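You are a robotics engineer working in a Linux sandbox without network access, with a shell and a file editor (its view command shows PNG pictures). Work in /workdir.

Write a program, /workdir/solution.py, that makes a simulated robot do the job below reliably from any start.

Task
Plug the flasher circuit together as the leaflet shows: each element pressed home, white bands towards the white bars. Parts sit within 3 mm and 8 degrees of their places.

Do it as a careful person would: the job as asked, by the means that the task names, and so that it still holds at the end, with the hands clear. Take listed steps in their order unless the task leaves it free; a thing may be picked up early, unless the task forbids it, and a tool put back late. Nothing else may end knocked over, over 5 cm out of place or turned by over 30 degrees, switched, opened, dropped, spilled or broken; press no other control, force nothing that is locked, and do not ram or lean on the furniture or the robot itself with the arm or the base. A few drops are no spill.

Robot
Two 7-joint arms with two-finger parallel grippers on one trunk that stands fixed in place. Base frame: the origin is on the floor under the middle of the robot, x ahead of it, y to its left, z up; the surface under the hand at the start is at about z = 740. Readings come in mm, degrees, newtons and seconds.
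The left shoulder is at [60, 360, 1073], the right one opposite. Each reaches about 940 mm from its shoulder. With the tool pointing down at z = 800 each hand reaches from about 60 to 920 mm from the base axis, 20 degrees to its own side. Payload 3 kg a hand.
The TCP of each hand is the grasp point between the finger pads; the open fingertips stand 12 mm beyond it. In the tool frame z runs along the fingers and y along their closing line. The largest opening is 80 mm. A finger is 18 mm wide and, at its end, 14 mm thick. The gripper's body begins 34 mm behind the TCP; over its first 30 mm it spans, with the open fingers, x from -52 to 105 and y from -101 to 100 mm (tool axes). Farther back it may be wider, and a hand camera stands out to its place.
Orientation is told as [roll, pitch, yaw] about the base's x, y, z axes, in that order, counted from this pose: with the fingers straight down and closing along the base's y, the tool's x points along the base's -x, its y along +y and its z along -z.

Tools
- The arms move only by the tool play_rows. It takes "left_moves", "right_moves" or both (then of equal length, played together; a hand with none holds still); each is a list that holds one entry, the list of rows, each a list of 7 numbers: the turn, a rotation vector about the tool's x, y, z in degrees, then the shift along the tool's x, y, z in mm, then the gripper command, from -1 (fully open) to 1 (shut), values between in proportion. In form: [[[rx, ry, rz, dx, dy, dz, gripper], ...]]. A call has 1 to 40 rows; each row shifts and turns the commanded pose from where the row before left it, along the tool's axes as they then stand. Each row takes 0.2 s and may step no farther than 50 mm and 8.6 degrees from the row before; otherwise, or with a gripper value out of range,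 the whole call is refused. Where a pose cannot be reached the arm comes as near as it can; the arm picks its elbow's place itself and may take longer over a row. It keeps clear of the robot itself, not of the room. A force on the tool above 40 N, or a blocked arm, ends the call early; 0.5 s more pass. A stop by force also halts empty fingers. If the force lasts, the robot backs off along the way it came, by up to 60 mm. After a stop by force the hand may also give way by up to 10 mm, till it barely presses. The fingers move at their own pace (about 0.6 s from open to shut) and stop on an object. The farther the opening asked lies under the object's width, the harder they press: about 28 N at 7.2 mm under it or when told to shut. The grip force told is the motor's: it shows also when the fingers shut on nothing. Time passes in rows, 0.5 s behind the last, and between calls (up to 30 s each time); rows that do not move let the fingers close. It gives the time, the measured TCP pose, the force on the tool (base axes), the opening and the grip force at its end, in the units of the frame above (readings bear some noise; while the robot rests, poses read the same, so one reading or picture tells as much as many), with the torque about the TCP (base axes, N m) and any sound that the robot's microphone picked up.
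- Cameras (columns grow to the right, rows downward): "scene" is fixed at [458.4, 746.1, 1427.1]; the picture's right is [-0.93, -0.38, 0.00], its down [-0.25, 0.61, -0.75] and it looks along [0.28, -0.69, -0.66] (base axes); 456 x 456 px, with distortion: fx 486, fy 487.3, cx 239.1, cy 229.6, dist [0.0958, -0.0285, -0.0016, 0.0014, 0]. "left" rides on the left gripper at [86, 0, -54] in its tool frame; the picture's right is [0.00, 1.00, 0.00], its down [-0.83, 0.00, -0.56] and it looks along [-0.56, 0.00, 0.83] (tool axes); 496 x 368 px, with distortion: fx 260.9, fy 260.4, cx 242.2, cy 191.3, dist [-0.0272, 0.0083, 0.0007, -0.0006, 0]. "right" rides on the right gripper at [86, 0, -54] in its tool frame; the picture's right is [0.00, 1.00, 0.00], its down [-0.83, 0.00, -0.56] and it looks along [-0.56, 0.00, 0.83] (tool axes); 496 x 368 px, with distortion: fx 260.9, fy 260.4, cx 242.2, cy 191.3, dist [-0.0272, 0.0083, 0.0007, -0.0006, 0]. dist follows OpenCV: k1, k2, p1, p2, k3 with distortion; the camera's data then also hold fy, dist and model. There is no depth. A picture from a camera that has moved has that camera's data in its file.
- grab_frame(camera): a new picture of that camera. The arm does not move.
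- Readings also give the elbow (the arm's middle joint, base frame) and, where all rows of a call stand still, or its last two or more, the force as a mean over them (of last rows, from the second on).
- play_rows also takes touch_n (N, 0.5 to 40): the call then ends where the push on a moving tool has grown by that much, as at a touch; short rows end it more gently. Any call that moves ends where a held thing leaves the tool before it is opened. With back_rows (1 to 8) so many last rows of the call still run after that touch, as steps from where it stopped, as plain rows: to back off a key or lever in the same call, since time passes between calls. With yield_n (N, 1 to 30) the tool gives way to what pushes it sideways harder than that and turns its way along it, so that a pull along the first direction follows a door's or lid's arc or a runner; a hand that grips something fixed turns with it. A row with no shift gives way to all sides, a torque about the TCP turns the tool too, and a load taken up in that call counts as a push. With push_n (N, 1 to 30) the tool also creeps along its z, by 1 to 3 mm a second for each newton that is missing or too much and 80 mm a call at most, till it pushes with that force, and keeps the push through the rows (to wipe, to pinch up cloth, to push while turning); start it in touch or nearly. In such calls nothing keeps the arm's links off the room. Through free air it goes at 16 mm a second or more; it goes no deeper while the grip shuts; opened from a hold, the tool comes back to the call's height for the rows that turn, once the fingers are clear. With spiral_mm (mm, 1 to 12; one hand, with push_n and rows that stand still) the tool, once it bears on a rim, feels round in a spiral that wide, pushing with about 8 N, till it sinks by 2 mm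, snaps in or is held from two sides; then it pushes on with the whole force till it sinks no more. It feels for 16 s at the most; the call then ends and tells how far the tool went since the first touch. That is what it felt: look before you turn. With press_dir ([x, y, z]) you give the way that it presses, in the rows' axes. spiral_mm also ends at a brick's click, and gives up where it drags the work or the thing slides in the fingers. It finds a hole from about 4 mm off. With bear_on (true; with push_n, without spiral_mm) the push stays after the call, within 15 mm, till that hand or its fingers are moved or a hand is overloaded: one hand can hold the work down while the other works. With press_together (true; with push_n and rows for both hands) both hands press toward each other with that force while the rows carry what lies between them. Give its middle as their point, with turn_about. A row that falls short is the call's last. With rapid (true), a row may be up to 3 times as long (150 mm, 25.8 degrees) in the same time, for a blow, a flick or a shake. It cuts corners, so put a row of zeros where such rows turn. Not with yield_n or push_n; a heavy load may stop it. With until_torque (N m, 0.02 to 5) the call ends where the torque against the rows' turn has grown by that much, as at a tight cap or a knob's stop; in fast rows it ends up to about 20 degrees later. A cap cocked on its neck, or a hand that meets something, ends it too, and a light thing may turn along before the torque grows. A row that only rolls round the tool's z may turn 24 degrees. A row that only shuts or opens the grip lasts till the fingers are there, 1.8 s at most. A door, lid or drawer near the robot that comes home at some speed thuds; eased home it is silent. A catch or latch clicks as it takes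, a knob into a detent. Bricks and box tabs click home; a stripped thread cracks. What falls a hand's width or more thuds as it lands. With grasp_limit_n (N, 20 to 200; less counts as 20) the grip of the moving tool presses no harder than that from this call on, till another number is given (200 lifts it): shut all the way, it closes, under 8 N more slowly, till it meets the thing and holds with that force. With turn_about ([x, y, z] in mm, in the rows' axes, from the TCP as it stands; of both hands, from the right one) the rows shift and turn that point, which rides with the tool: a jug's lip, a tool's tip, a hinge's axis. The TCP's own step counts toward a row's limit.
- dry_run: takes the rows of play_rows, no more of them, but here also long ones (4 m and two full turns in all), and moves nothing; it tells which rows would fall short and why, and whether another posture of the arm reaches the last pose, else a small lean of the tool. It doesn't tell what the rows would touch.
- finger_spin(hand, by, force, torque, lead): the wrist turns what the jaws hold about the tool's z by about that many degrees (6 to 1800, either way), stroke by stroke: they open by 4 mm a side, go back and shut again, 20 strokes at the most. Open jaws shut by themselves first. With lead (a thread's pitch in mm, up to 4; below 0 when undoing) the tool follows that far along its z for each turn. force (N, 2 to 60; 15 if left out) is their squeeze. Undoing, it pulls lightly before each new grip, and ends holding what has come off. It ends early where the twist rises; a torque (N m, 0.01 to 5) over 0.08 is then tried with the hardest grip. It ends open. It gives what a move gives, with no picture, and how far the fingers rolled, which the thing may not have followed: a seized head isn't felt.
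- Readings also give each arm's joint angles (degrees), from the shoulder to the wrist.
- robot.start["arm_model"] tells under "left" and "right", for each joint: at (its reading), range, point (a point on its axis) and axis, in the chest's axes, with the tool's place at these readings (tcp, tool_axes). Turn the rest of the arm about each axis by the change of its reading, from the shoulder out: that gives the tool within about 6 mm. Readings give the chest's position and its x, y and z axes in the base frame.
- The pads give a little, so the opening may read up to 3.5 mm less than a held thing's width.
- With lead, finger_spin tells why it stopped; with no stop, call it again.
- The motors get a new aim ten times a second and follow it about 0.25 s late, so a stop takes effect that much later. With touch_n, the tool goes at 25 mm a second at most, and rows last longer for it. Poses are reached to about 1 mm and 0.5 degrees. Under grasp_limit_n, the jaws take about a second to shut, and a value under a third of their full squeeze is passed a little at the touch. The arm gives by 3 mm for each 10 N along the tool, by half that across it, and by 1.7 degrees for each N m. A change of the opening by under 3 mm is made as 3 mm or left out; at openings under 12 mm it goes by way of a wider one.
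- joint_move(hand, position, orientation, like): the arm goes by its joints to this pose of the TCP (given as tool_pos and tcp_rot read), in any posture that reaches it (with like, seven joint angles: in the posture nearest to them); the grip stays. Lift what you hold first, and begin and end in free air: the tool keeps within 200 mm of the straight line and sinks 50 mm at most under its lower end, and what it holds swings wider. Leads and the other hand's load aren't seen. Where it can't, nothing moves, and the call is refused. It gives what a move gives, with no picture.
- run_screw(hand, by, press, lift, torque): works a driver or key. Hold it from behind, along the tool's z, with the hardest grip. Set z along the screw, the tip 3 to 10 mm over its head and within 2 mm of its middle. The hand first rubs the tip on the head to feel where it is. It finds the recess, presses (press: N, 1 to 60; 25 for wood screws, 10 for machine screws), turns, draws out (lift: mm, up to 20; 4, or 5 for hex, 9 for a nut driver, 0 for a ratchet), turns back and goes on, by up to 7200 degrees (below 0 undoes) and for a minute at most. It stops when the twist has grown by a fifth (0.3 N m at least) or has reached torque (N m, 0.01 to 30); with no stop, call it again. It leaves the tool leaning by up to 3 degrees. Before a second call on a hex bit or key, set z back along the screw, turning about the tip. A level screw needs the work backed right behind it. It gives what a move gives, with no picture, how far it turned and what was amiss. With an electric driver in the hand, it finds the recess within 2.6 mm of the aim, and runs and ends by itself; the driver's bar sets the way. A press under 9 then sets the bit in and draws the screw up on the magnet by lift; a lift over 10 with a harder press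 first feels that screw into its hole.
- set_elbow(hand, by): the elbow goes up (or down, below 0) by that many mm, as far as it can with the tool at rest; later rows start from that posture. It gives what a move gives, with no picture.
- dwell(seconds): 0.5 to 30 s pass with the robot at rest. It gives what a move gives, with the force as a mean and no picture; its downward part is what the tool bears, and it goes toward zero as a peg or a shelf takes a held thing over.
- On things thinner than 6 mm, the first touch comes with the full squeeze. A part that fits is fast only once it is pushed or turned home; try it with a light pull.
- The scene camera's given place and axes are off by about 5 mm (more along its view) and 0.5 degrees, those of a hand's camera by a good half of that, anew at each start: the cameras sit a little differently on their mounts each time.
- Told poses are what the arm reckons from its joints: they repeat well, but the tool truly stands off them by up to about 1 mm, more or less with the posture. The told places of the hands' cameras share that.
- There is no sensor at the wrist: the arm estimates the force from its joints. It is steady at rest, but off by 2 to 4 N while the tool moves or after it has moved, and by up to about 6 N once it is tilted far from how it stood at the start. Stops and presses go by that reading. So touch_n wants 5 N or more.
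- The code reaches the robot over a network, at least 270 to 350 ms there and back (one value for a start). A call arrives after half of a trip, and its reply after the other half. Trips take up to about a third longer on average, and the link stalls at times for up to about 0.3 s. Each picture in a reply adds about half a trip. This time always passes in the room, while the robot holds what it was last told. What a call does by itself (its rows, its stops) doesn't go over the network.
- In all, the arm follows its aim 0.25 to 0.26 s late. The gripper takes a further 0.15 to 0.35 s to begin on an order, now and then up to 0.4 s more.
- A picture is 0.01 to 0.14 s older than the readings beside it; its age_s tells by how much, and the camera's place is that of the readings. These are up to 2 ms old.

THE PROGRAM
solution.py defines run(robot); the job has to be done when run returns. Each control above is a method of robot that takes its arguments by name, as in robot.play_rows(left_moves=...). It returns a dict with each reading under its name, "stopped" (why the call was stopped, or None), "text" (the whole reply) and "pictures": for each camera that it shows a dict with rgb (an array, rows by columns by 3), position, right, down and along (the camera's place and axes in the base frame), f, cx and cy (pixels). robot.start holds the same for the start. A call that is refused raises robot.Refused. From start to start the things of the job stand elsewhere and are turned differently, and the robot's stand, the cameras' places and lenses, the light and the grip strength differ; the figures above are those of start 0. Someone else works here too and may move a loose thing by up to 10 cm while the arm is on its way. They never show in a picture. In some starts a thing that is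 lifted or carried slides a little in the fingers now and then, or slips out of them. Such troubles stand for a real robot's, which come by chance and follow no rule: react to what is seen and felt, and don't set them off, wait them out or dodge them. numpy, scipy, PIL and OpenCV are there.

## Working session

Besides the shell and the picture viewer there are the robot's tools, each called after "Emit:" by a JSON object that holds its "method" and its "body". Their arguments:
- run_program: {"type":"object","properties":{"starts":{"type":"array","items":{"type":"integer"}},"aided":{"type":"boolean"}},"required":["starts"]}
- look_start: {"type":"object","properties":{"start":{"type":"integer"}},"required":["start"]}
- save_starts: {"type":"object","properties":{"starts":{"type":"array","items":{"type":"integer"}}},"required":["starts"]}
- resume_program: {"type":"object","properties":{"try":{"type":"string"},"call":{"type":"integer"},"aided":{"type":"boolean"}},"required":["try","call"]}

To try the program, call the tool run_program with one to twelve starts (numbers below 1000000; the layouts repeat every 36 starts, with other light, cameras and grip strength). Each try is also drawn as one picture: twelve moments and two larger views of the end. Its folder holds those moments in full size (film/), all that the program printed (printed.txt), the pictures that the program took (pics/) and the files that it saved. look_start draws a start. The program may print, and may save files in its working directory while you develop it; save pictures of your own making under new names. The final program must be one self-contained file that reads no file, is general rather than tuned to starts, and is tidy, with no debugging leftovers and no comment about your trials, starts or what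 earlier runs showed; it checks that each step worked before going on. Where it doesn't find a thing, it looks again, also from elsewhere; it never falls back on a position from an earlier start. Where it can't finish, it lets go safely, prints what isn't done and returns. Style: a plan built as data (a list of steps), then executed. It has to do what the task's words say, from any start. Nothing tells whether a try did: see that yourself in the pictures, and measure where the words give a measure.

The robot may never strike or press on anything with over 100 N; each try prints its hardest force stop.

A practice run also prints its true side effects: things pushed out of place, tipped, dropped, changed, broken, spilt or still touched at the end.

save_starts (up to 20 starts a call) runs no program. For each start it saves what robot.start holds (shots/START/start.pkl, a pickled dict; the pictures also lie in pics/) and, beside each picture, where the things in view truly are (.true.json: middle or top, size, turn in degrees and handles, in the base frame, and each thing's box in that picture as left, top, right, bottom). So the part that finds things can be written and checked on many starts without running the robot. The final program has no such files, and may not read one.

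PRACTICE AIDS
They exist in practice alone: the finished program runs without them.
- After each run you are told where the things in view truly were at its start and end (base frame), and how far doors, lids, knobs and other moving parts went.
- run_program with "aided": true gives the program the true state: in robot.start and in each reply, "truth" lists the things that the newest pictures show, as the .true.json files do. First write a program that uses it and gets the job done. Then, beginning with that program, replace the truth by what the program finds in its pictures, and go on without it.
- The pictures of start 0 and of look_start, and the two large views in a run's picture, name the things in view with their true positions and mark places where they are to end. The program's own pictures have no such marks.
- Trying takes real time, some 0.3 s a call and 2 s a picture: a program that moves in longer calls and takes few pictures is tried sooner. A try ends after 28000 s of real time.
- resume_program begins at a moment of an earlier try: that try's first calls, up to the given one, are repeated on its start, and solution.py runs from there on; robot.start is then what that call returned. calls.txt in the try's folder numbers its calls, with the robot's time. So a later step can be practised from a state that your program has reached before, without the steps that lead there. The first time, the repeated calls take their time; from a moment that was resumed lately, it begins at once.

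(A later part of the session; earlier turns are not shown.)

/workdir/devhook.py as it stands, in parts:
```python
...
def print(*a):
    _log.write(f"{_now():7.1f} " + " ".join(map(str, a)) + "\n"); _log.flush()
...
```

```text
  yellow resistor, left hand: pick, pass, plug
  orange resistor, left hand: pick, plug
  orange resistor, right hand: pick, pass, plug
  capacitor, left hand: pick, lay
  capacitor, left hand: pick, pass, plug
  the left arm was stopped on its way: stopped (left hand): the held thing left the tool; the commanded pose is now the measured one
  capacitor, right hand: pick, pass, plug
  capacitor, right hand: pick, lay
  capacitor, right hand: pick, pass, plug
  transistor, left hand: pick, lay
  transistor, left hand: pick, pass, plug
  transistor, right hand: pick, lay
  transistor, left hand: pick, pass, plug
  red lamp, right hand: pick, pass, plug
  green lamp, left hand: pick, pass, plug
  key, left hand: pick, pass, plug
  fuse, right hand: pick, lay
  fuse, right hand: pick, pass, plug
  supply, left hand: pick, plug
  the supply does not lie as expected
  supply, left hand: pick, plug
  diode, right hand: pick, lay
  diode, right hand: pick, pass, plug
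All elements are pressed home.

start 211: the program ran to its end; ended at 1638 s after 732 calls; force stops 0; side effects: none; picture: runs/041_start211/film.png
truly, at the start (base frame, mm): supply block middle [846.0, 306.0, 758.0], turned -143.0 degrees; fuse element middle [745.0, -131.0, 766.0], turned 127.0 degrees; key element middle [564.0, 297.0, 755.0], turned 3.0 degrees; diode element middle [795.0, -252.0, 755.0], turned -21.0 degrees; small resistor element middle [604.0, 384.0, 755.0], turned -81.0 degrees; small resistor element middle [844.0, 5.0, 755.0], turned -142.0 degrees; large resistor element middle [843.0, 214.0, 755.0], turned 149.0 degrees; large resistor element middle [729.0, -253.0, 755.0], turned -48.0 degrees; red lamp element middle [585.0, -234.0, 755.0], turned 31.0 degrees; green lamp element middle [711.0, 240.0, 755.0], turned -122.0 degrees; capacitor element middle [724.0, 383.0, 755.0], turned 18.0 degrees; capacitor element middle [805.0, -96.0, 755.0], turned -99.0 degrees; transistor element middle [835.0, -189.0, 767.0], turned 177.0 degrees; transistor element middle [788.0, 247.0, 755.0], turned -94.0 degrees; link plug middle [692.0, 319.0, 752.0], turned 170.0 degrees; link plug middle [577.0, -98.0, 752.0], turned -75.0 degrees
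truly, at the end (base frame, mm): supply block middle [686.0, 187.0, 774.0], turned -90.0 degrees; fuse element middle [748.0, 187.0, 775.0], turned -91.0 degrees; key element middle [778.0, 145.0, 776.0], turned -90.0 degrees; diode element middle [622.0, 145.0, 775.0], turned -90.0 degrees; small resistor element middle [748.0, 100.0, 775.0], turned -90.0 degrees; small resistor element middle [747.0, -40.0, 775.0], turned -90.0 degrees; large resistor element middle [747.0, 53.0, 775.0], turned -90.0 degrees; large resistor element middle [747.0, 7.0, 775.0], turned -90.0 degrees; red lamp element middle [702.0, 100.0, 778.0], turned -90.0 degrees; green lamp element middle [701.0, -40.0, 778.0], turned -90.0 degrees; capacitor element middle [678.0, 65.0, 777.0], turned -90.0 degrees; capacitor element middle [677.0, -5.0, 777.0], turned -90.0 degrees; transistor element middle [646.0, 100.0, 776.0], turned -90.0 degrees; transistor element middle [645.0, -40.0, 776.0], turned -90.0 degrees; link plug middle [779.0, 30.0, 773.0], turned -90.0 degrees; link plug middle [621.0, 30.0, 773.0], turned 90.0 degrees
  link, left hand: pick, lay
  link, right hand: pick, pass, plug
  link, left hand: pick, lay
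  link, left hand: pick, pass, plug
  yellow resistor, left hand: pick, pass, plug
  yellow resistor, right hand: pick, lay
  yellow resistor, left hand: pick, pass, plug
  orange resistor, left hand: pick, pass, plug
  orange resistor, right hand: pick, lay
  orange resistor, right hand: pick, pass, plug
  capacitor, left hand: pick, pass, plug
  capacitor, right hand: pick, lay
  capacitor, right hand: pick, pass, plug
  the right arm was stopped on its way: stopped (right hand): the held thing left the tool; the commanded pose is now the measured one
  capacitor, right hand: pick, pass, plug
  transistor, right hand: pick, plug
  transistor, left hand: pick, pass, plug
  red lamp, right hand: pick, lay
  red lamp, right hand: pick, pass, plug
  green lamp, left hand: pick, lay
  the green lamp is not in the fingers
  green lamp, left hand: pick, lay
  green lamp, left hand: pick, pass, plug
  key, left hand: pick, lay
  key, right hand: pick, pass, plug
  fuse, left hand: pick, plug
  supply, left hand: pick, lay
  supply, right hand: pick, pass, plug
  diode, right hand: pick, lay
  diode, right hand: pick, pass, plug
All elements are pressed home.

start 214: the program ran to its end; ended at 1507 s after 669 calls; force stops 0; side effects: none; picture: runs/041_start214/film.png
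truly, at the start (base frame, mm): supply block middle [860.0, 364.0, 754.0], turned -125.0 degrees; fuse element middle [782.0, -153.0, 755.0], turned -11.0 degrees; key element middle [509.0, -13.0, 755.0], turned 163.0 degrees; diode element middle [746.0, -265.0, 755.0], turned -142.0 degrees; small resistor element middle [483.0, 374.0, 752.0], turned 180.0 degrees; small resistor element middle [694.0, -125.0, 765.0], turned -90.0 degrees; large resistor element middle [779.0, 135.0, 755.0], turned 131.0 degrees; large resistor element middle [627.0, -273.0, 754.0], turned -75.0 degrees; red lamp element middle [539.0, -161.0, 755.0], turned 55.0 degrees; green lamp element middle [626.0, 275.0, 768.0], turned -90.0 degrees; capacitor element middle [637.0, 381.0, 755.0], turned -115.0 degrees; capacitor element middle [782.0, -63.0, 755.0], turned -95.0 degrees; transistor element middle [809.0, -232.0, 755.0], turned 15.0 degrees; transistor element middle [669.0, 286.0, 767.0], turned 177.0 degrees; link plug middle [721.0, 320.0, 752.0], turned 43.0 degrees; link plug middle [496.0, -235.0, 748.0], turned -94.0 degrees
truly, at the end (base frame, mm): supply block middle [636.0, 187.0, 774.0], turned -90.0 degrees; fuse element middle [698.0, 187.0, 775.0], turned 90.0 degrees; key element middle [728.0, 145.0, 776.0], turned 90.0 degrees; diode element middle [572.0, 145.0, 775.0], turned -90.0 degrees; small resistor element middle [698.0, -40.0, 775.0], turned 90.0 degrees; small resistor element middle [698.0, 100.0, 775.0], turned 90.0 degrees; large resistor element middle [698.0, 53.0, 775.0], turned -90.0 degrees; large resistor element middle [698.0, 7.0, 775.0], turned 90.0 degrees; red lamp element middle [652.0, 100.0, 778.0], turned -90.0 degrees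; green lamp element middle [652.0, -40.0, 778.0], turned -90.0 degrees; capacitor element middle [628.0, -5.0, 777.0], turned 90.0 degrees; capacitor element middle [628.0, 65.0, 777.0], turned -90.0 degrees; transistor element middle [596.0, -40.0, 776.0], turned -90.0 degrees; transistor element middle [596.0, 100.0, 776.0], turned -90.0 degrees; link plug middle [730.0, 30.0, 773.0], turned 90.0 degrees; link plug middle [572.0, 30.0, 773.0], turned 90.0 degrees
  link, left hand: pick, lay
  link, right hand: pick, pass, plug
  link, left hand: pick, plug
  yellow resistor, right hand: pick, plug
  yellow resistor, left hand: pick, pass, plug
  orange resistor, left hand: pick, lay
  orange resistor, right hand: pick, pass, plug
  orange resistor, right hand: pick, lay
  orange resistor, left hand: pick, pass, plug
  capacitor, right hand: pick, lay
  capacitor, right hand: pick, pass, plug
  capacitor, left hand: pick, lay
  capacitor, right hand: pick, pass, plug
  transistor, left hand: pick, plug
  transistor, right hand: pick, lay
  transistor, right hand: pick, pass, plug
  red lamp, right hand: pick, lay
  red lamp, left hand: pick, pass, plug
  green lamp, left hand: pick, plug
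  key, right hand: pick, pass, plug
  fuse, right hand: pick, lay
  fuse, right hand: pick, pass, plug
  supply, left hand: pick, lay
  supply, right hand: pick, pass, plug
  diode, right hand: pick, lay
  diode, right hand: pick, pass, plug
All elements are pressed home.
```

```bash
cd /workdir; ls runs/041_start193; ls runs/041_start193/film | head -20; cmp solution.py solution_040.py && echo same
```

```text
calls.txt
film
film.png
pics
printed.txt
solution.py
00_0s.png
01_35s.png
02_83s.png
03_168s.png
04_243s.png
05_343s.png
06_538s.png
07_749s.png
08_928s.png
09_1086s.png
10_1347s.png
11_1568s.png
same
```

View /workdir/runs/041_start193/film.png

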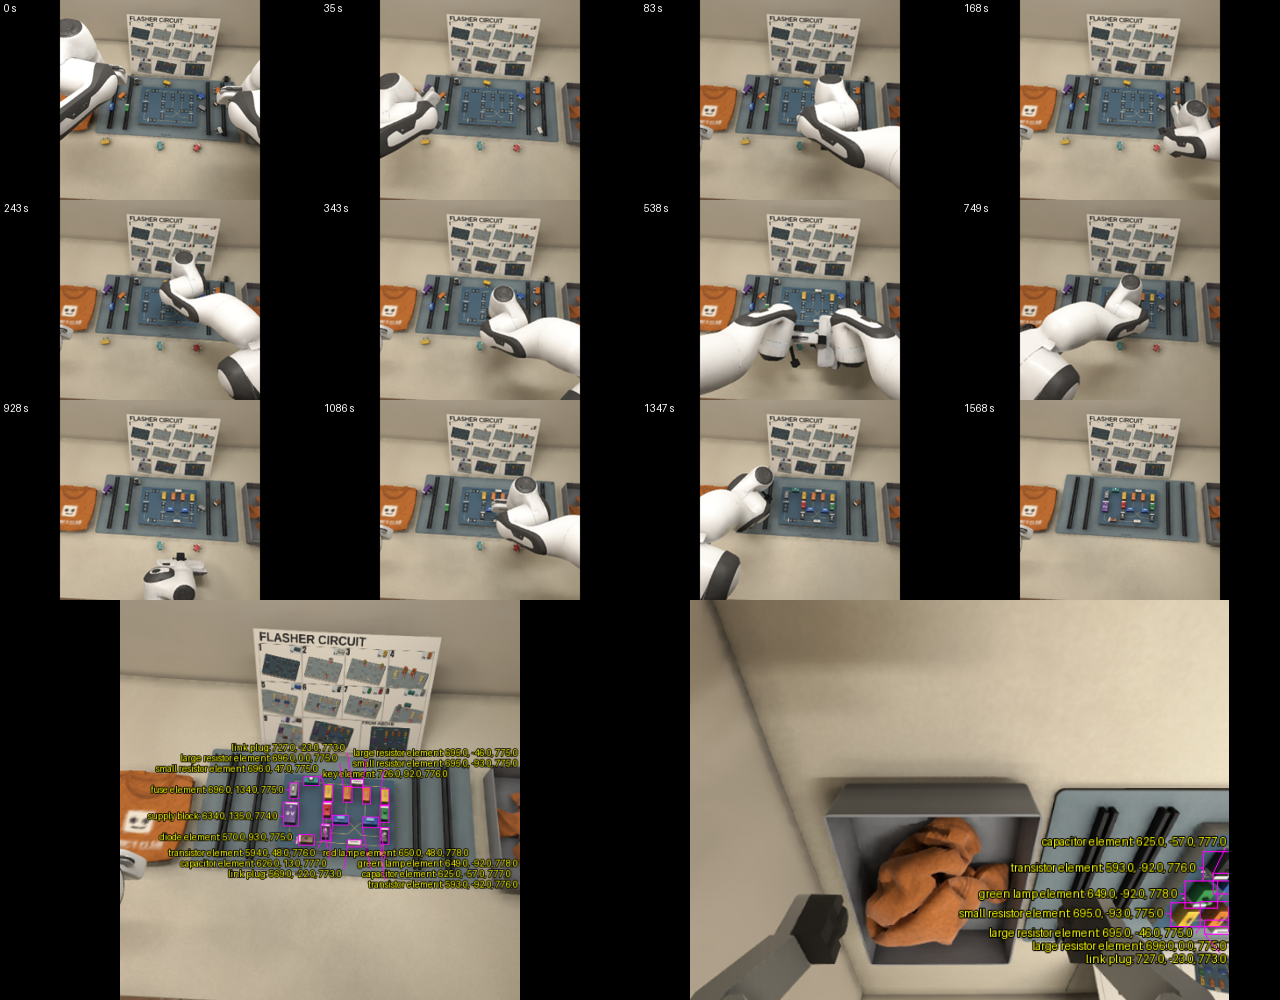

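```bash
cd /workdir; cat > check041.py <<'E'
import numpy as np
# order: supply fuse key diode small small large large red green cap cap trans trans link link  (x y z yaw)
D={
181:"736 87 774 -90;798 87 775 90;828 45 776 89;672 46 775 -90;797 -140 775 90;797 0 775 -90;797 -47 775 -90;797 -93 775 90;751 0 778 -90;751 -140 778 -90;727 -35 777 -90;727 -105 777 90;695 1 776 -90;695 -139 776 -90;671 -69 773 -90;829 -70 773 -90",
187:"635 137 774 -90;697 137 775 90;727 95 776 -90;571 95 775 -90;697 50 775 90;697 -90 775 -90;697 3 775 -90;697 -43 775 90;651 50 778 -90;651 -90 778 -90;627 -55 777 90;627 15 777 90;595 -90 776 -90;595 50 776 -90;571 -20 773 -90;729 -20 773 -90",
191:"685 236 774 -90;747 236 775 -90;777 194 776 91;621 194 775 -90;747 149 775 90;747 9 775 90;747 102 775 90;747 56 775 -90;701 149 778 -90;701 9 778 -90;677 114 777 90;677 44 777 90;645 9 776 -89;645 149 776 -90;621 79 773 90;779 79 773 90",
192:"685 36 774 -90;747 36 775 -90;777 -6 776 90;621 -5 775 -91;746 -191 775 90;747 -51 775 90;746 -98 775 90;746 -144 775 89;701 -51 778 -90;700 -191 778 -90;676 -86 777 -90;676 -156 777 -91;645 -50 776 -90;644 -190 776 -91;778 -121 773 90;620 -120 773 -90",
193:"634 135 774 -90;696 134 775 90;726 92 776 -90;570 93 775 -91;696 47 775 90;695 -93 775 90;695 -46 775 -90;696 0 775 90;650 48 778 -90;649 -92 778 -90;626 13 777 90;625 -57 777 89;594 48 776 -91;593 -92 776 -91;569 -22 773 -90;727 -23 773 90",
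198:"685 237 774 -90;747 237 775 -90;777 195 776 -90;621 195 775 -90;747 150 775 -90;747 10 775 90;747 57 775 -90;747 103 775 90;701 150 778 -90;701 10 778 -90;677 45 777 -91;677 115 777 90;645 150 776 -90;645 10 776 -90;621 80 773 90;779 80 773 -90",
200:"685 187 774 -90;747 187 775 -90;777 145 776 90;621 145 775 -90;747 100 775 90;746 -40 775 -90;747 7 775 -90;747 53 775 -90;701 100 778 -90;700 -40 778 -90;677 -5 777 -90;677 65 777 90;645 100 776 -90;644 -40 776 -90;621 30 773 90;779 30 773 -90",
201:"635 36 774 -91;697 35 775 90;727 -7 776 -90;571 -6 775 -91;695 -192 775 90;697 -52 775 -90;696 -99 775 90;696 -145 775 -91;651 -51 778 -90;649 -191 778 -91;626 -156 777 -91;626 -86 777 89;593 -191 776 -91;595 -51 776 -91;570 -121 773 -91;728 -122 773 90",
202:"635 87 774 -90;697 87 775 90;727 45 776 -90;571 45 775 -90;697 0 775 -90;697 -140 775 -90;697 -47 775 90;697 -93 775 90;651 0 778 -90;651 -140 778 -90;627 -105 777 90;627 -35 777 90;595 0 776 -90;595 -140 776 -90;729 -70 773 90;571 -70 773 -90",
203:"685 88 774 -90;747 87 775 90;777 45 776 -90;621 46 775 -90;746 0 775 -90;745 -140 775 90;746 -47 775 90;746 -93 775 -90;700 1 778 -90;699 -139 778 -90;676 -34 777 89;675 -104 777 -90;643 -139 776 -90;644 1 776 -90;620 -69 773 -91;778 -70 773 89",
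211:"686 187 774 -90;748 187 775 -91;778 145 776 -90;622 145 775 -90;748 100 775 -90;747 -40 775 -90;747 53 775 -90;747 7 775 -90;702 100 778 -90;701 -40 778 -90;678 65 777 -90;677 -5 777 -90;646 100 776 -90;645 -40 776 -90;779 30 773 -90;621 30 773 90",
214:"636 187 774 -90;698 187 775 90;728 145 776 90;572 145 775 -90;698 -40 775 90;698 100 775 90;698 53 775 -90;698 7 775 90;652 100 778 -90;652 -40 778 -90;628 -5 777 90;628 65 777 -90;596 -40 776 -90;596 100 776 -90;730 30 773 90;572 30 773 90",
}
P=np.array([(-14,112,774),(48,112,775),(78,70,776),(-78,70,775),(48,25,775),(48,-115,775),(48,-22,775),(48,-68,775),(2,25,778),(2,-115,778),(-22,-10,777),(-22,-80,777),(-54,25,776),(-54,-115,776),(80,-45,773),(-78,-45,773)],float)
def check(D):
  for s,t in D.items():
    A=np.array([r.split() for r in t.split(';')],float)
    for i in (4,6,10,12):
        if A[i,1]<A[i+1,1]: A[[i,i+1]]=A[[i+1,i]]
    if A[14,0]<A[15,0]: A[[14,15]]=A[[15,14]]
    a,p=A[:,0]+1j*A[:,1],P[:,0]+1j*P[:,1]
    r=np.vdot(p-p.mean(),a-a.mean()); r/=abs(r); c=a.mean()-r*p.mean()
    yaw=A[:,3]-np.degrees(np.angle(r))
    print(s,'board',np.round(c,1),round(np.degrees(np.angle(r)),1),'worst xy',abs(a-c-r*p).max().round(1),'z',abs(A[:,2]-P[:,2]).max(),'turn',abs(abs(yaw)-90).max().round(1),'bands ok',(yaw[[0,3,8,9,12,13]]<0).all())
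if __name__=='__main__': check(D)
E
python check041.py
```

```text
181 board (749.3-24.7j) -0.3 worst xy 0.6 z 0.0 turn 0.7 bands ok True
187 board (649+25j) 0.0 worst xy 0.0 z 0.0 turn 0.0 bands ok True
191 board (699+124j) 0.0 worst xy 0.0 z 0.0 turn 1.0 bands ok True
192 board (698.5-75.7j) -0.3 worst xy 0.6 z 0.0 turn 0.7 bands ok True
193 board (647.6+22.6j) -0.4 worst xy 0.6 z 0.0 turn 0.6 bands ok True
198 board (699+125j) 0.0 worst xy 0.0 z 0.0 turn 1.0 bands ok True
200 board (698.8+75j) -0.1 worst xy 0.6 z 0.0 turn 0.1 bands ok True
201 board (648.3-76.4j) -0.5 worst xy 0.6 z 0.0 turn 0.5 bands ok True
202 board (649-25j) 0.0 worst xy 0.0 z 0.0 turn 0.0 bands ok True
203 board (698.1-24.4j) -0.5 worst xy 0.5 z 0.0 turn 0.5 bands ok True
211 board (699.5+75j) -0.2 worst xy 0.5 z 0.0 turn 0.8 bands ok True
214 board (650+75j) 0.0 worst xy 0.0 z 0.0 turn 0.0 bands ok True
```

```bash
cd /workdir; cat src/60_job.py | sed -n 1,330p
```

```text
# ---------------------------------------------------------------- the job

# Looks for the left hand (mirrored for the right): a point in the board's frame, the distance, the tool's orientation.
BOARD_LOOKS = [((-20, 20, 0), 210, (-30, 5, 0)), ((-30, 40, 0), 210, (0, 5, 45)), ((-30, 20, 0), 200, (0, -20, 0)),
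               ((-10, 20, 0), 230, (0, 10, -10)), ((-30, 30, 0), 170, (0, 8, -80))]
TABLE_LOOKS = [((110, 80, MAT), 270, (0, 0, -15)), ((100, 270, MAT), 270, (0, 5, 0)), ((50, 270, MAT), 260, (0, 5, -70)),
               ((-50, 280, MAT), 260, (0, 22, 0)), ((-120, 270, MAT), 260, (0, 10, 60)), ((-200, 260, MAT), 260, (0, 25, 0)),
               ((-200, 70, MAT), 260, (0, 25, 0)), ((-180, 90, MAT), 260, (0, 10, -80))]
CORNER_SPOTS = [(170, 230), (170, -230), (140, 0), (60, 330), (60, -330), (-90, 330), (-90, -330), (0, 170), (0, -170),
                (0, 0), (-230, 0), (-250, 250), (-250, -250), (-230, 420), (-230, -420), (190, 370), (190, -370)]

# How far an element may have strayed (mm and degrees): as it lies, in the fingers (tool axes), in its seat.
LYING, HELD, SEATED = np.array([[4, 4, 0.4, 0.7, 0.7, 6], [4, 0.4, 4, 0.6, 8, 0.6], [1.5, 1.5, 2.5, 3, 3, 3]])
HOVER = 45.0


class Surprise(Trouble):
    """The board does not look as it should."""


def place_of(step):
    _, x, y, yaw = LEAFLET[step]
    return shift(x, y, 0) @ turn(Z, yaw)


class Job:
    """What is known of the elements, and the steps that change it."""

    def __init__(self, robot):
        self.arms, self.board, self.planner = Arms(robot), None, None
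        self.loose, self.seated, self.snapped, self.views, self.doubted = [], {}, {}, [], set()
        self.holder, self.held, self.grasp = None, None, None

    # ------------------------------------------------------------ moving

    def parts(self, *but):
        return [part for part in self.loose + list(self.seated.values()) if part not in but]

    def nearby(self, part):
        return boxes_of(other for other in self.parts(part) if norm(other.at - part.at) < 200)

    def load(self, side):
        return inv(self.grasp.pose) @ self.held.kind.boxes if side == self.holder else np.zeros((0, 4, 4))

    def solids(self, side):
        """All that this hand has to stay clear of."""
        other = np.r_[self.arms.hand(OTHER[side]), self.arms.tool(OTHER[side]) @ self.load(OTHER[side])]
        if self.planner is None:
            return np.r_[other, [box(1500, 1500, (0, 850))]]
        return np.r_[other, self.planner.fixed, boxes_of(self.parts())]

    def go(self, side, tool, q=None, alone=True):
        if alone:
            self.park(OTHER[side])
        if q is None:
            (q,), (strain,) = self.arms.chains[side].solve(tool)
            if not np.isfinite(strain):
                raise Trouble(f"out of the {side} arm's reach")
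        self.arms.travel(side, tool, q, self.solids(side), self.load(side))

    def park(self, side):
        self.go(side, tool_pose((420, 440 * OUTWARD[side], 980), (0, 0, 0)), alone=False)

    def hover(self, side, tool, q):
        """Goes to this pose, or as near above it as leaves room for a swing."""
        self.park(OTHER[side])
        shape = np.r_[gripper(self.arms.gap(side)), self.load(side)]
        tools = np.array([shift(0, 0, up) @ tool for up in (0, 15, 30, 45, 60)])
        postures, reached = self.arms.chains[side].follow(np.tile(q, (len(tools), 1)), tools)
        best = (clearance(tools, shape, self.solids(side), 10.0) - 100 * ~reached).argmax()
        self.go(side, tools[best], postures[best])

    def back_off(self, side):
        self.arms.glide(side, self.arms.tool(side) @ shift(0, 0, -STROKE))

    def release(self, side, opening):
        """Opens the fingers and draws them back."""
        self.arms.grip(side, min(80.0, opening))
        if self.holder == side:
            self.holder = self.held = self.grasp = None
        self.back_off(side)

    def hold_mat(self, side, stay, drag):
        """Presses the mat down with shut fingers at this pose, and stays so, braced by the drag."""
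        if not within(self.arms.tool(side), stay, 30, 10):
            self.arms.grip(side, 0)
            self.go(side, stay @ shift(0, 0, -STROKE), alone=False)
            self.arms.glide(side, stay, touch_n=7)
        self.arms.creep(side, (drag + (stay - self.arms.tool(side))[:3, 3]) * [1, 1, 0], 5,
                        push_n=25, press_dir=(-stay[2, :3]).tolist(), bear_on=True)

    # ------------------------------------------------------------ seeing

    def look(self, side):
        view = self.arms.look(side)
        even_out(view, self.board)
        return view

    def visit(self, side, lookouts):
        """The views from those of these tool poses (with their postures, if known) that can be reached."""
        views = []
        for tool, q in lookouts:
            try:
                self.go(side, tool, q)
                views.append(self.look(side))
            except Trouble as trouble:
                print(f"  a look is left out: {trouble}")
        return views

    def tour(self, side, looks):
        mirror = np.array([1, OUTWARD[side], 1])
        self.arms.grip(side, 80)
        return self.visit(side, [(aimed(apply(self.board, point * mirror), distance, rpy * mirror * OUTWARD[side]), None)
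                                 for point, distance, rpy in looks])

    def close_ups(self, point, distance):
        """Three views of a point, from different directions."""
        obstacles = boxes_of(part for part in self.parts() if norm(part.at - point) > 15)
        ways = {side: self.planner.lookouts(side, point, distance, obstacles, 3) for side in SIDES}
        side = min(SIDES, key=lambda side: ways[side][0] + abs(self.arms.tool(side)[1, 3]) / 300)
        return self.visit(side, ways[side][1])

    def missing(self):
        kinds = [kind for kind, *_ in LEAFLET]
        for part in self.parts() + [self.held] * (self.held is not None):
            kinds.remove(part.kind)
        return kinds

    def take_stock(self, views):
        """Forgets the elements that these views do not show where they were, and looks for all that are missing."""
        for part in list(self.loose):
            chosen = clear_views(views, part.at, np.r_[self.planner.fixed, self.nearby(part)])
            if len(chosen) >= 2:
                seen = refit(chosen, part, np.eye(3), LYING, self.board, self.nearby(part))
                if (seen.trust < 0.35 or not within(part.pose, seen.pose, 4.5, 10)) and part in self.loose:
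                    self.examine(part)
        if views and self.missing():
            found = search(views, self.board, self.missing(), self.parts())
            self.loose += found
            for part in found:
                if part.score < CERTAIN or part.margin < 0.12:
                    self.examine(part)

    def examine(self, part):
        """Fits a lying element afresh to close views, or forgets it if they do not show it. Gives the views."""
        views, fits = [], []
        for distance in (165, 240):  # From near by, the hand's own shadow may blur a pale element.
            if all(seen.score < 0.5 for seen in fits) and len(fresh := self.close_ups(part.at, distance)) >= 2:
                fits.append(fit(fresh, part.kind, part.at, self.board, self.nearby(part), part.pose))
                views += fresh
        if fits:
            seen = max(fits, key=lambda seen: seen.credit)
            part.pose, part.score, part.margin = seen.pose, seen.score, seen.margin
            if part.credit < 0.38 or any(norm(other.at - part.at) < 12 for other in self.parts(part)):
                self.loose.remove(part)
        return views

    def survey(self):
        self.take_stock([view for side in SIDES for view in self.tour(side, TABLE_LOOKS + BOARD_LOOKS[2:4])])

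    def comb(self):
        """Looks into every corner while an element is missing."""
        for x, y in CORNER_SPOTS:
            if self.missing():
                self.take_stock(self.close_ups(apply(self.board, np.array([x, y, MAT])), 190))

    def check_hold(self, views):
        """Learns from these views how the element sits in the fingers; tells whether it sits as a firm grasp should."""
        tool = views[0].tool
        expected, axes, slack = replace(self.held, pose=tool @ inv(self.grasp.pose)), tool[:3, :3], HELD
        if len(views) == 1:
            # One view tells neither distance nor turn well, so it only corrects a shift across its line of sight.
            sight = unit(np.cross(axes[:, 1], expected.at - views[0].camera[:3, 3]))
            axes, slack = tool_axes(axes[:, 1], sight), HELD * [0.1, 1, 0.7, 1, 0.12, 1]
        seen = refit(views, expected, axes, slack, self.board, boxes_of(self.parts()))
        firm = seen.trust > 0.12 and seen.margin > -0.5 and (len(views) > 1 or within(expected.pose, seen.pose, 5, 6))
        self.grasp = replace(self.grasp, pose=inv(seen.pose) @ tool, rough=not firm)
        return firm

    def find_seat(self, view, step, seat):
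        """Where the hand has to aim for this seat, by the sockets that its camera shows."""
        which, pixels = find_rings(view, self.board, 6.0)
        due = rings_due(view, self.board, np.r_[view.tool @ self.load(self.holder), boxes_of(self.parts())])
        lacking = np.setdiff1d(due, which)
        covered = (norm(SOCKETS[lacking] - place_of(step)[:3, 3]) < 11).any()
        if step not in self.doubted and (covered or len(lacking) > len(due) / 2):
            self.doubted.add(step)
            raise Surprise("the sockets are not to be seen where they should be")
        return view.camera @ inv(register(view, self.board, which, pixels)) @ seat

    def check_seat(self, step, views):
        """Counts an element as loose again if these views, and then closer ones, show it out of its seat."""
        part = self.seated[step]

        def sits(views, mm, degrees):
            seen = refit(views, part, np.eye(3), SEATED, self.board, self.nearby(part))
            return seen.trust > 0.25 and within(part.pose, seen.pose, mm, degrees)

        if not (views and sits(views, 5, 10)):
            views = self.close_ups(part.at, 165)
            if len(views) >= 2 and not sits(views, 6, 15):
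                self.loose.append(self.seated.pop(step))
                raise Trouble(f"the {part.kind.name} is not in its seat")

    # ------------------------------------------------------------ handling one element

    def still_held(self):
        if self.arms.gap(self.holder) < 4:
            raise Trouble(f"the {self.held.kind.name} is not in the fingers")

    def lift_off(self, side, part, tool):
        """Begins the lift. Pins that pinch a rail are drawn so slowly that they slide out and do not lift the mat."""
        arms, weight = self.arms, self.arms.force(side)[2]
        arms.glide(side, shift(0, 0, 5) @ tool, pace=3)
        if self.planner.straddle(part) < 14 or weight - arms.force(side)[2] > 4:
            arms.glide(side, shift(0, 0, PIN + 12) @ tool, pace=0.1)
            if weight - arms.force(side)[2] > 7:
                arms.glide(side, shift(0, 0, 2) @ tool, pace=3)
                raise Trouble(f"the {part.kind.name} is stuck")

    def pick(self, part, option):
        side, grasp, arms = option.side, option.grasp, self.arms
        self.planner.tried.append(part.pose @ grasp.pose)
        arms.grip(side, option.opening)
        self.hover(side, part.pose @ grasp.pose @ shift(0, 0, -STROKE), option.q)
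        seen = refit([self.look(side)], part, np.eye(3), LYING, self.board, self.nearby(part))
        if seen.trust > 0.3 and seen.margin > -0.2 and within(part.pose, seen.pose, 7, 12):
            part.pose = seen.pose
        elif part not in self.doubted:
            self.doubted.add(part)
            raise Trouble(f"the {part.kind.name} does not lie as expected")
        self.doubted.discard(part)
        tool = part.pose @ grasp.pose
        if clearance(tool[None], bite(option.opening), np.r_[self.planner.fixed, self.nearby(part)])[0] < -0.7:
            raise Trouble(f"no room to grasp the {part.kind.name} so")
        arms.glide(side, tool @ shift(0, 0, -STROKE), tool, touch_n=8)
        if not within(arms.tool(side), tool, 3.5, 5):
            raise Trouble(f"the fingers did not get round the {part.kind.name}")
        gap = arms.grip(side, 0)
        self.lift_off(side, part, tool)
        self.loose.remove(part)
        self.holder, self.held = side, part
        self.grasp = replace(grasp, rough=grasp.rough or abs(gap + 0.6 - grasp.width) > 1.5)
        self.still_held()
        arms.glide(side, shift(0, 0, STROKE) @ tool, pace=15)
        self.still_held()

    def hand_over(self, grasp):
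        giver, taker, arms = self.holder, OTHER[self.holder], self.arms
        meeting = self.planner.meeting(giver, self.grasp, grasp, boxes_of(self.parts()))
        if meeting is None:
            raise Trouble("the hands find no way to meet")
        at, giver_q, taker_q = meeting
        self.go(giver, at @ self.grasp.pose, giver_q)
        self.still_held()
        arms.grip(taker, grasp.width + 10)
        ready = at @ grasp.pose @ shift(0, 0, -STROKE - 20)
        self.go(taker, ready, arms.chains[taker].follow(taker_q[None], ready[None])[0][0], alone=False)
        views = [self.look(giver), self.look(taker)]
        self.still_held()
        if not self.check_hold(views) or self.planner.takers(self.grasp, [grasp])[0] < 0.5:
            return
        tool = views[0].tool @ inv(self.grasp.pose) @ grasp.pose
        arms.glide(taker, tool @ shift(0, 0, -45))
        arms.glide(taker, tool, touch_n=8)
        if not within(arms.tool(taker), tool, 3, 5) or abs(arms.grip(taker, 0) + 0.6 - grasp.width) > 2:
            self.release(taker, grasp.width + 10)
            raise Trouble(f"the {taker} hand did not get hold of the {self.held.kind.name}")
        opening, self.holder, self.grasp = self.grasp.width + 9, taker, grasp
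        self.release(giver, opening)
        self.park(giver)
        self.still_held()

    def lay(self, option):
        side, part, arms = self.holder, self.held, self.arms
        tool = option.pose @ self.grasp.pose
        self.hover(side, shift(0, 0, HOVER) @ tool, option.q)
        self.still_held()
        arms.glide(side, shift(0, 0, HOVER) @ tool, tool, touch_n=7)
        self.still_held()
        part.pose = shift(0, 0, self.board[2, 3] + TABLE - lowest(option.pose, part.kind.boxes)) @ option.pose
        self.release(side, max(option.opening, arms.gap(side) + 8))
        self.loose.append(part)
        seen = refit([self.look(side)], part, np.eye(3), LYING, self.board, self.nearby(part))
        if seen.trust > 0.6 and seen.margin > 0.1 and abs(part.pose[2, 1]) > 0.99 and within(part.pose, seen.pose, 5, 10):
            part.pose = seen.pose
        else:
            self.examine(part)
            if part not in self.loose:
                raise Trouble(f"the {part.kind.name} did not stay where it was laid")

    def press(self, tool, opening, spiral):
        """Feels the pins into their sockets and presses; tells whether they went in, and whether they snapped home."""
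        side, arms, down = self.holder, self.arms, (-tool[2, :3]).tolist()
        arms.play(side, np.zeros((3, 6)), push_n=25, spiral_mm=spiral, press_dir=down)
        for regrip in (False, True, True, None):
            height = (arms.tool(side) - tool)[2, 3]
            if "snap" in str(arms.state.get("heard")):
                return True, True
            if regrip is None or abs(height) > PIN - 3.5:
                return height <= PIN - 3.5, False
            if regrip:
                # Pins that are partly in would lift the board; let go, they come to stand as the sockets want them.
                arms.grip(side, opening)
                arms.glide(side, shift(0, 0, max(height, 1.5)) @ tool)
                arms.grip(side, 0)
                self.still_held()
            arms.play(side, np.zeros((15, 6)), push_n=30, press_dir=down)

    def plug(self, option, step):
        side, arms, kind = self.holder, self.arms, self.held.kind
        self.hover(side, shift(0, 0, HOVER) @ option.pose @ self.grasp.pose, option.q)
        for spiral in (3, 5):
            self.still_held()
            view = self.look(side)
            if not (self.check_hold([view])
                    and self.planner.plugs(side, kind, place_of(step), [self.grasp], boxes_of(self.parts()), 0.0)):
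                return
            tool = self.find_seat(view, step, option.pose) @ self.grasp.pose
            arms.glide(side, shift(0, 0, HOVER) @ tool, shift(0, 0, PIN + 9) @ tool)
            self.still_held()
            arms.glide(side, shift(0, 0, PIN + 2.5) @ tool, touch_n=8)
            self.still_held()
            entered, self.snapped[step] = self.press(tool, option.opening, spiral)
            if entered:
                self.held.pose, self.seated[step] = option.pose, self.held
                self.release(side, option.opening)
                self.check_seat(step, [self.look(side)])
```

```bash
cd /workdir; cat src/60_job.py | sed -n 331,600p
```

```text
                return self.planner.tried.clear()
            arms.glide(side, shift(0, 0, HOVER) @ tool, pace=12)
        raise Trouble(f"the pins of the {kind.name} do not find their sockets")

    def shove(self, part):
        """Clears the way for an element that clamps a rail, and slides it off the rail's end."""
        for side, tools, postures in self.planner.shoves(part):
            sweep = np.r_[(tools[:, None] @ gripper(FORK)).reshape(-1, 4, 4),
                          shift(-25, 0, 0) @ tools @ inv(tools[0]) @ part.boxes[0]]
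            for other in list(self.loose):
                if other is not part and other in self.loose and clearance(other.pose[None], other.kind.boxes, sweep)[0] < 2:
                    self.set_aside(other)
            stay = self.planner.steadier(side, tools[::4], postures[::4], boxes_of(self.parts()))
            if stay is not None and clearance(tools, gripper(FORK), boxes_of(self.parts(part))).min() > 1:
                return self.push_along(side, tools[0], tools[-1], stay)
        raise Trouble(f"no way to slide the {part.kind.name} off its rail")

    def push_along(self, side, start, end, stay):
        """Pushes from pose to pose, as slowly as keeps the force moderate, while the other hand holds the mat down."""
        arms, helper, way, push = self.arms, OTHER[side], unit((end - start)[:3, 3]), 0.0
        arms.grip(side, FORK)
        self.go(side, start @ shift(0, 0, -STROKE))
        arms.glide(side, start, touch_n=7)
        for _ in range(400):
            rest, push = (end - arms.tool(side))[:3, 3] @ way, (push - arms.force(side) @ way) / 2
            if arms.force(helper)[2] < 15:
                arms.glide(side, shift(-(rest + 1) * way) @ end)
                self.hold_mat(helper, stay, -5 * way)
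            elif rest < (-10 if push > 8 else 0):
                break
            arms.creep(side, np.clip((28 - push) / 3, 0, 2) * way, 20)
        for hand in (helper, side):
            self.back_off(hand)
            self.park(hand)

    def carry(self, errand, step):
        """Makes the cheapest next move with the held element, till it is out of the hands."""
        actions = {"pass": self.hand_over, "lay": self.lay, "plug": lambda option: self.plug(option, step)}
        for _ in range(5):
            moves = errand.onward(self.holder, self.grasp, self.held.pose)[1]
            if not moves:
                break
            move, how = moves[0]
            actions[move](how)
            if self.held is None:
                return
        raise Trouble(f"no way on with the {self.held.kind.name}")

    def put_down(self):
        """Lays whatever is held on the free table."""
        self.grasp = replace(self.grasp, rough=True)
        options = [option for spot in self.planner.free_spots(self.parts())[:24:8]
                   for option in self.planner.lays(self.holder, self.held.kind, self.grasp, spot, boxes_of(self.parts()))]
        if not options:
            raise Trouble(f"no place to lay the {self.held.kind.name} down")
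        self.lay(min(options, key=lambda option: option.cost))

    def free_the_hands(self):
        """Gets both hands away from whatever they are near, and empty."""
        arms = self.arms
        if self.held is not None and arms.gap(self.holder) < 4:
            self.holder = self.held = self.grasp = None
        for side in sorted(SIDES, key=lambda side: side == self.holder):
            tool = arms.tool(side)
            if side == self.holder:
                if tool[2, 3] < self.board[2, 3] + 50:
                    arms.glide(side, shift(0, 0, HOVER) @ tool, pace=12)
                self.put_down()
            elif clearance(tool[None], gripper(arms.gap(side)), self.solids(side), 25.0)[0] < 12:
                self.release(side, arms.gap(side) + 8 * (arms.openings[side] == 0))

    def recover(self, part, trouble):
        """After a trouble: frees the hands, and finds out anew how things lie."""
        near = part.at if self.holder is None else self.arms.tool(self.holder)[:3, 3]
        handled = self.held is not None
        self.free_the_hands()
        if part in self.loose and not handled:
            self.take_stock(self.examine(part))
        if self.missing():
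            self.take_stock(self.close_ups(np.r_[near[:2], self.board[2, 3] + MAT], 250))
        if self.missing() or isinstance(trouble, Surprise):
            self.survey()

    def attempt(self, part, errand, moves, step=None):
        """Picks the element up and carries it on; whatever happens, ends with empty hands."""
        print(f"  {part.kind.name}, {moves[0][1].side} hand: {', '.join(move for move, _ in moves)}")
        try:
            self.pick(part, moves[0][1])
            self.carry(errand, step)
        except Trouble as trouble:
            for _ in range(3):
                print(f"  {trouble}")
                try:
                    return self.recover(part, trouble)
                except Trouble as another:
                    trouble = another
            raise trouble

    def set_aside(self, part):
        """Moves an element to the free table; tells whether there was a way."""
        errand = Errand(self.planner, part.kind, None, self.parts(part))
        moves = errand.route(part)[1]
        if moves:
            self.attempt(part, errand, moves)
        return bool(moves)

    def in_the_way(self, part, cost, step):
        """The other loose elements that should be moved before this one goes to its place."""
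        place = (self.board @ place_of(step))[:3, 3]
        for other in sorted(self.loose, key=lambda other: min(norm(other.at - part.at), norm(other.at - place)))[:5]:
            if other is not part:
                if norm(other.at - place) < 55 and (abs(apply(inv(self.board), other.at)[:2]) < (105, 147)).all():
                    yield other
                elif cost > 12 and Errand(self.planner, part.kind, place_of(step),
                                          self.parts(part, other)).route(part)[0] < cost - 2:
                    yield other

    # ------------------------------------------------------------ the plan's steps

    def find_the_board(self):
        views = []
        for x, y in ((540, 200), (600, 120), (480, 280)):
            for side in SIDES:
                self.go(side, tool_pose((x, y * OUTWARD[side], 1000), (0, 0, -25 * OUTWARD[side])), alone=False)
                views.append((side, self.arms.look(side)))
            self.board = find_board([view for _, view in views[-2:]])
            if self.board is not None:
                self.planner, self.views = Planner(self.arms.chains, self.board), views
                return
        raise Trouble("the board is not to be seen")

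    def calibrate_cameras(self, origin=None):
        arms, shots, others = self.arms, self.views, []
        for side in SIDES:
            shots += [(side, view) for view in self.tour(side, BOARD_LOOKS)]
            others += [(side, view) for view in self.tour(side, TABLE_LOOKS)]
        self.board, arms.mounts, offsets = calibrate(shots, self.board)
        arms.offsets = {side: arms.offsets[side] + offsets[side] for side in SIDES}
        self.planner, self.views = Planner(arms.chains, self.board, origin), [view for _, view in shots + others]
        for side, view in shots + others:
            view.tool = shift(offsets[side]) @ view.tool
            view.camera = view.tool @ arms.mounts[side]
            even_out(view, self.board)

    def find_the_elements(self):
        self.take_stock(self.views)
        self.views = []
        self.comb()

    def free_the_rails(self):
        """Frees the elements that clamp a rail; as that shakes the mat, all is then measured anew."""
        for _ in range(3):
            for part in [part for part in self.loose if self.planner.straddle(part) < 4][:1]:
                print(f"  {part.kind.name}: slide it off its rail")
                self.shove(part)
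                self.loose, origin = [], self.planner.origin
                self.find_the_board()
                self.calibrate_cameras(origin)
                self.find_the_elements()

    def make_room(self):
        """Sets aside the elements that the growing circuit would shut in."""
        for part in list(self.loose):
            if part in self.loose and (abs(apply(inv(self.board), part.at)[:2]) < (210, 260)).all():
                last = max(k for k, (kind, *_) in enumerate(LEAFLET) if kind is part.kind)
                built = [Part(LEAFLET[k][0], self.planner.seats(LEAFLET[k][0], place_of(k))[0]) for k in range(last)]
                later = Errand(self.planner, part.kind, None, built).route(part)[0]
                if later > 10.5 and Errand(self.planner, part.kind, None, self.parts(part)).route(part)[0] < later - 1:
                    self.set_aside(part)

    def place(self, step):
        kind = LEAFLET[step][0]
        for patience in range(12, 0, -1):
            if step in self.seated:
                return
            if patience == 6:  # What is seen poorly and leads nowhere may be no element at all.
                self.loose = [part for part in self.loose if part.kind is not kind or part.score > CERTAIN]
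            for look in (self.survey, self.comb):
                if all(part.kind is not kind for part in self.loose):
                    look()
            routes = []
            for part in self.loose:
                if part.kind is kind:
                    errand = Errand(self.planner, kind, place_of(step), self.parts(part))
                    routes.append((*errand.route(part), part, errand))
            if not routes:
                raise Trouble(f"no {kind.name} is to be seen")
            cost, moves, part, errand = min(routes, key=lambda route: route[0])
            if not any(self.set_aside(other) for other in self.in_the_way(part, cost, step)):
                if moves:
                    self.attempt(part, errand, moves, step)
                else:
                    self.planner.tried.append(part.pose)
                    self.take_stock(self.examine(part))
        if step not in self.seated:
            raise Trouble(f"the {kind.name} could not be plugged in")

    def check_the_circuit(self):
        views = [view for side in SIDES for view in self.tour(side, BOARD_LOOKS[1:4])]
        for step, part in list(self.seated.items()):
            try:
                self.check_seat(step, clear_views(views, part.at + 8 * Z, self.nearby(part)))
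            except Trouble as trouble:
                print(f"  {trouble}")
                self.recover(part, trouble)

    def withdraw(self):
        try:
            if self.planner is not None:
                self.free_the_hands()
        finally:
            if self.held is not None:
                self.arms.glide(self.holder, shift(0, 0, -250) @ self.arms.tool(self.holder), touch_n=7)
                self.release(self.holder, self.arms.gap(self.holder) + 10)
            for side in SIDES:
                self.park(side)


# The plan: each entry holds a step and its arguments. The job cannot go on without the steps that prepare it.
PREPARATION = [(Job.find_the_board,), (Job.calibrate_cameras,)]
PLUGGING = [(Job.place, step) for step in range(len(LEAFLET))]
PLAN = [*PREPARATION, (Job.find_the_elements,), (Job.free_the_rails,), (Job.make_room,),
        *PLUGGING, (Job.check_the_circuit,), *PLUGGING]


def carry_out(job, action, *arguments):
    """Runs one step of the plan; tells whether it worked."""
    try:
        action(job, *arguments)
    except Exception as trouble:
        print(f"Step {action.__name__} failed: {trouble}")
        return False
    return True


def run(robot):
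    job = Job(robot)
    for entry in PLAN:
        if not carry_out(job, *entry) and (entry in PREPARATION or job.held is not None):
            break
    carry_out(job, Job.withdraw)
    undone = [f"{kind.name} at ({x}, {y}) {'was not heard to snap home' if step in job.seated else 'is not plugged in'}"
              for step, (kind, x, y, _) in enumerate(LEAFLET) if not (step in job.seated and job.snapped[step])]
    print("Not done: " + "; ".join(undone) if undone else "All elements are pressed home.")
```

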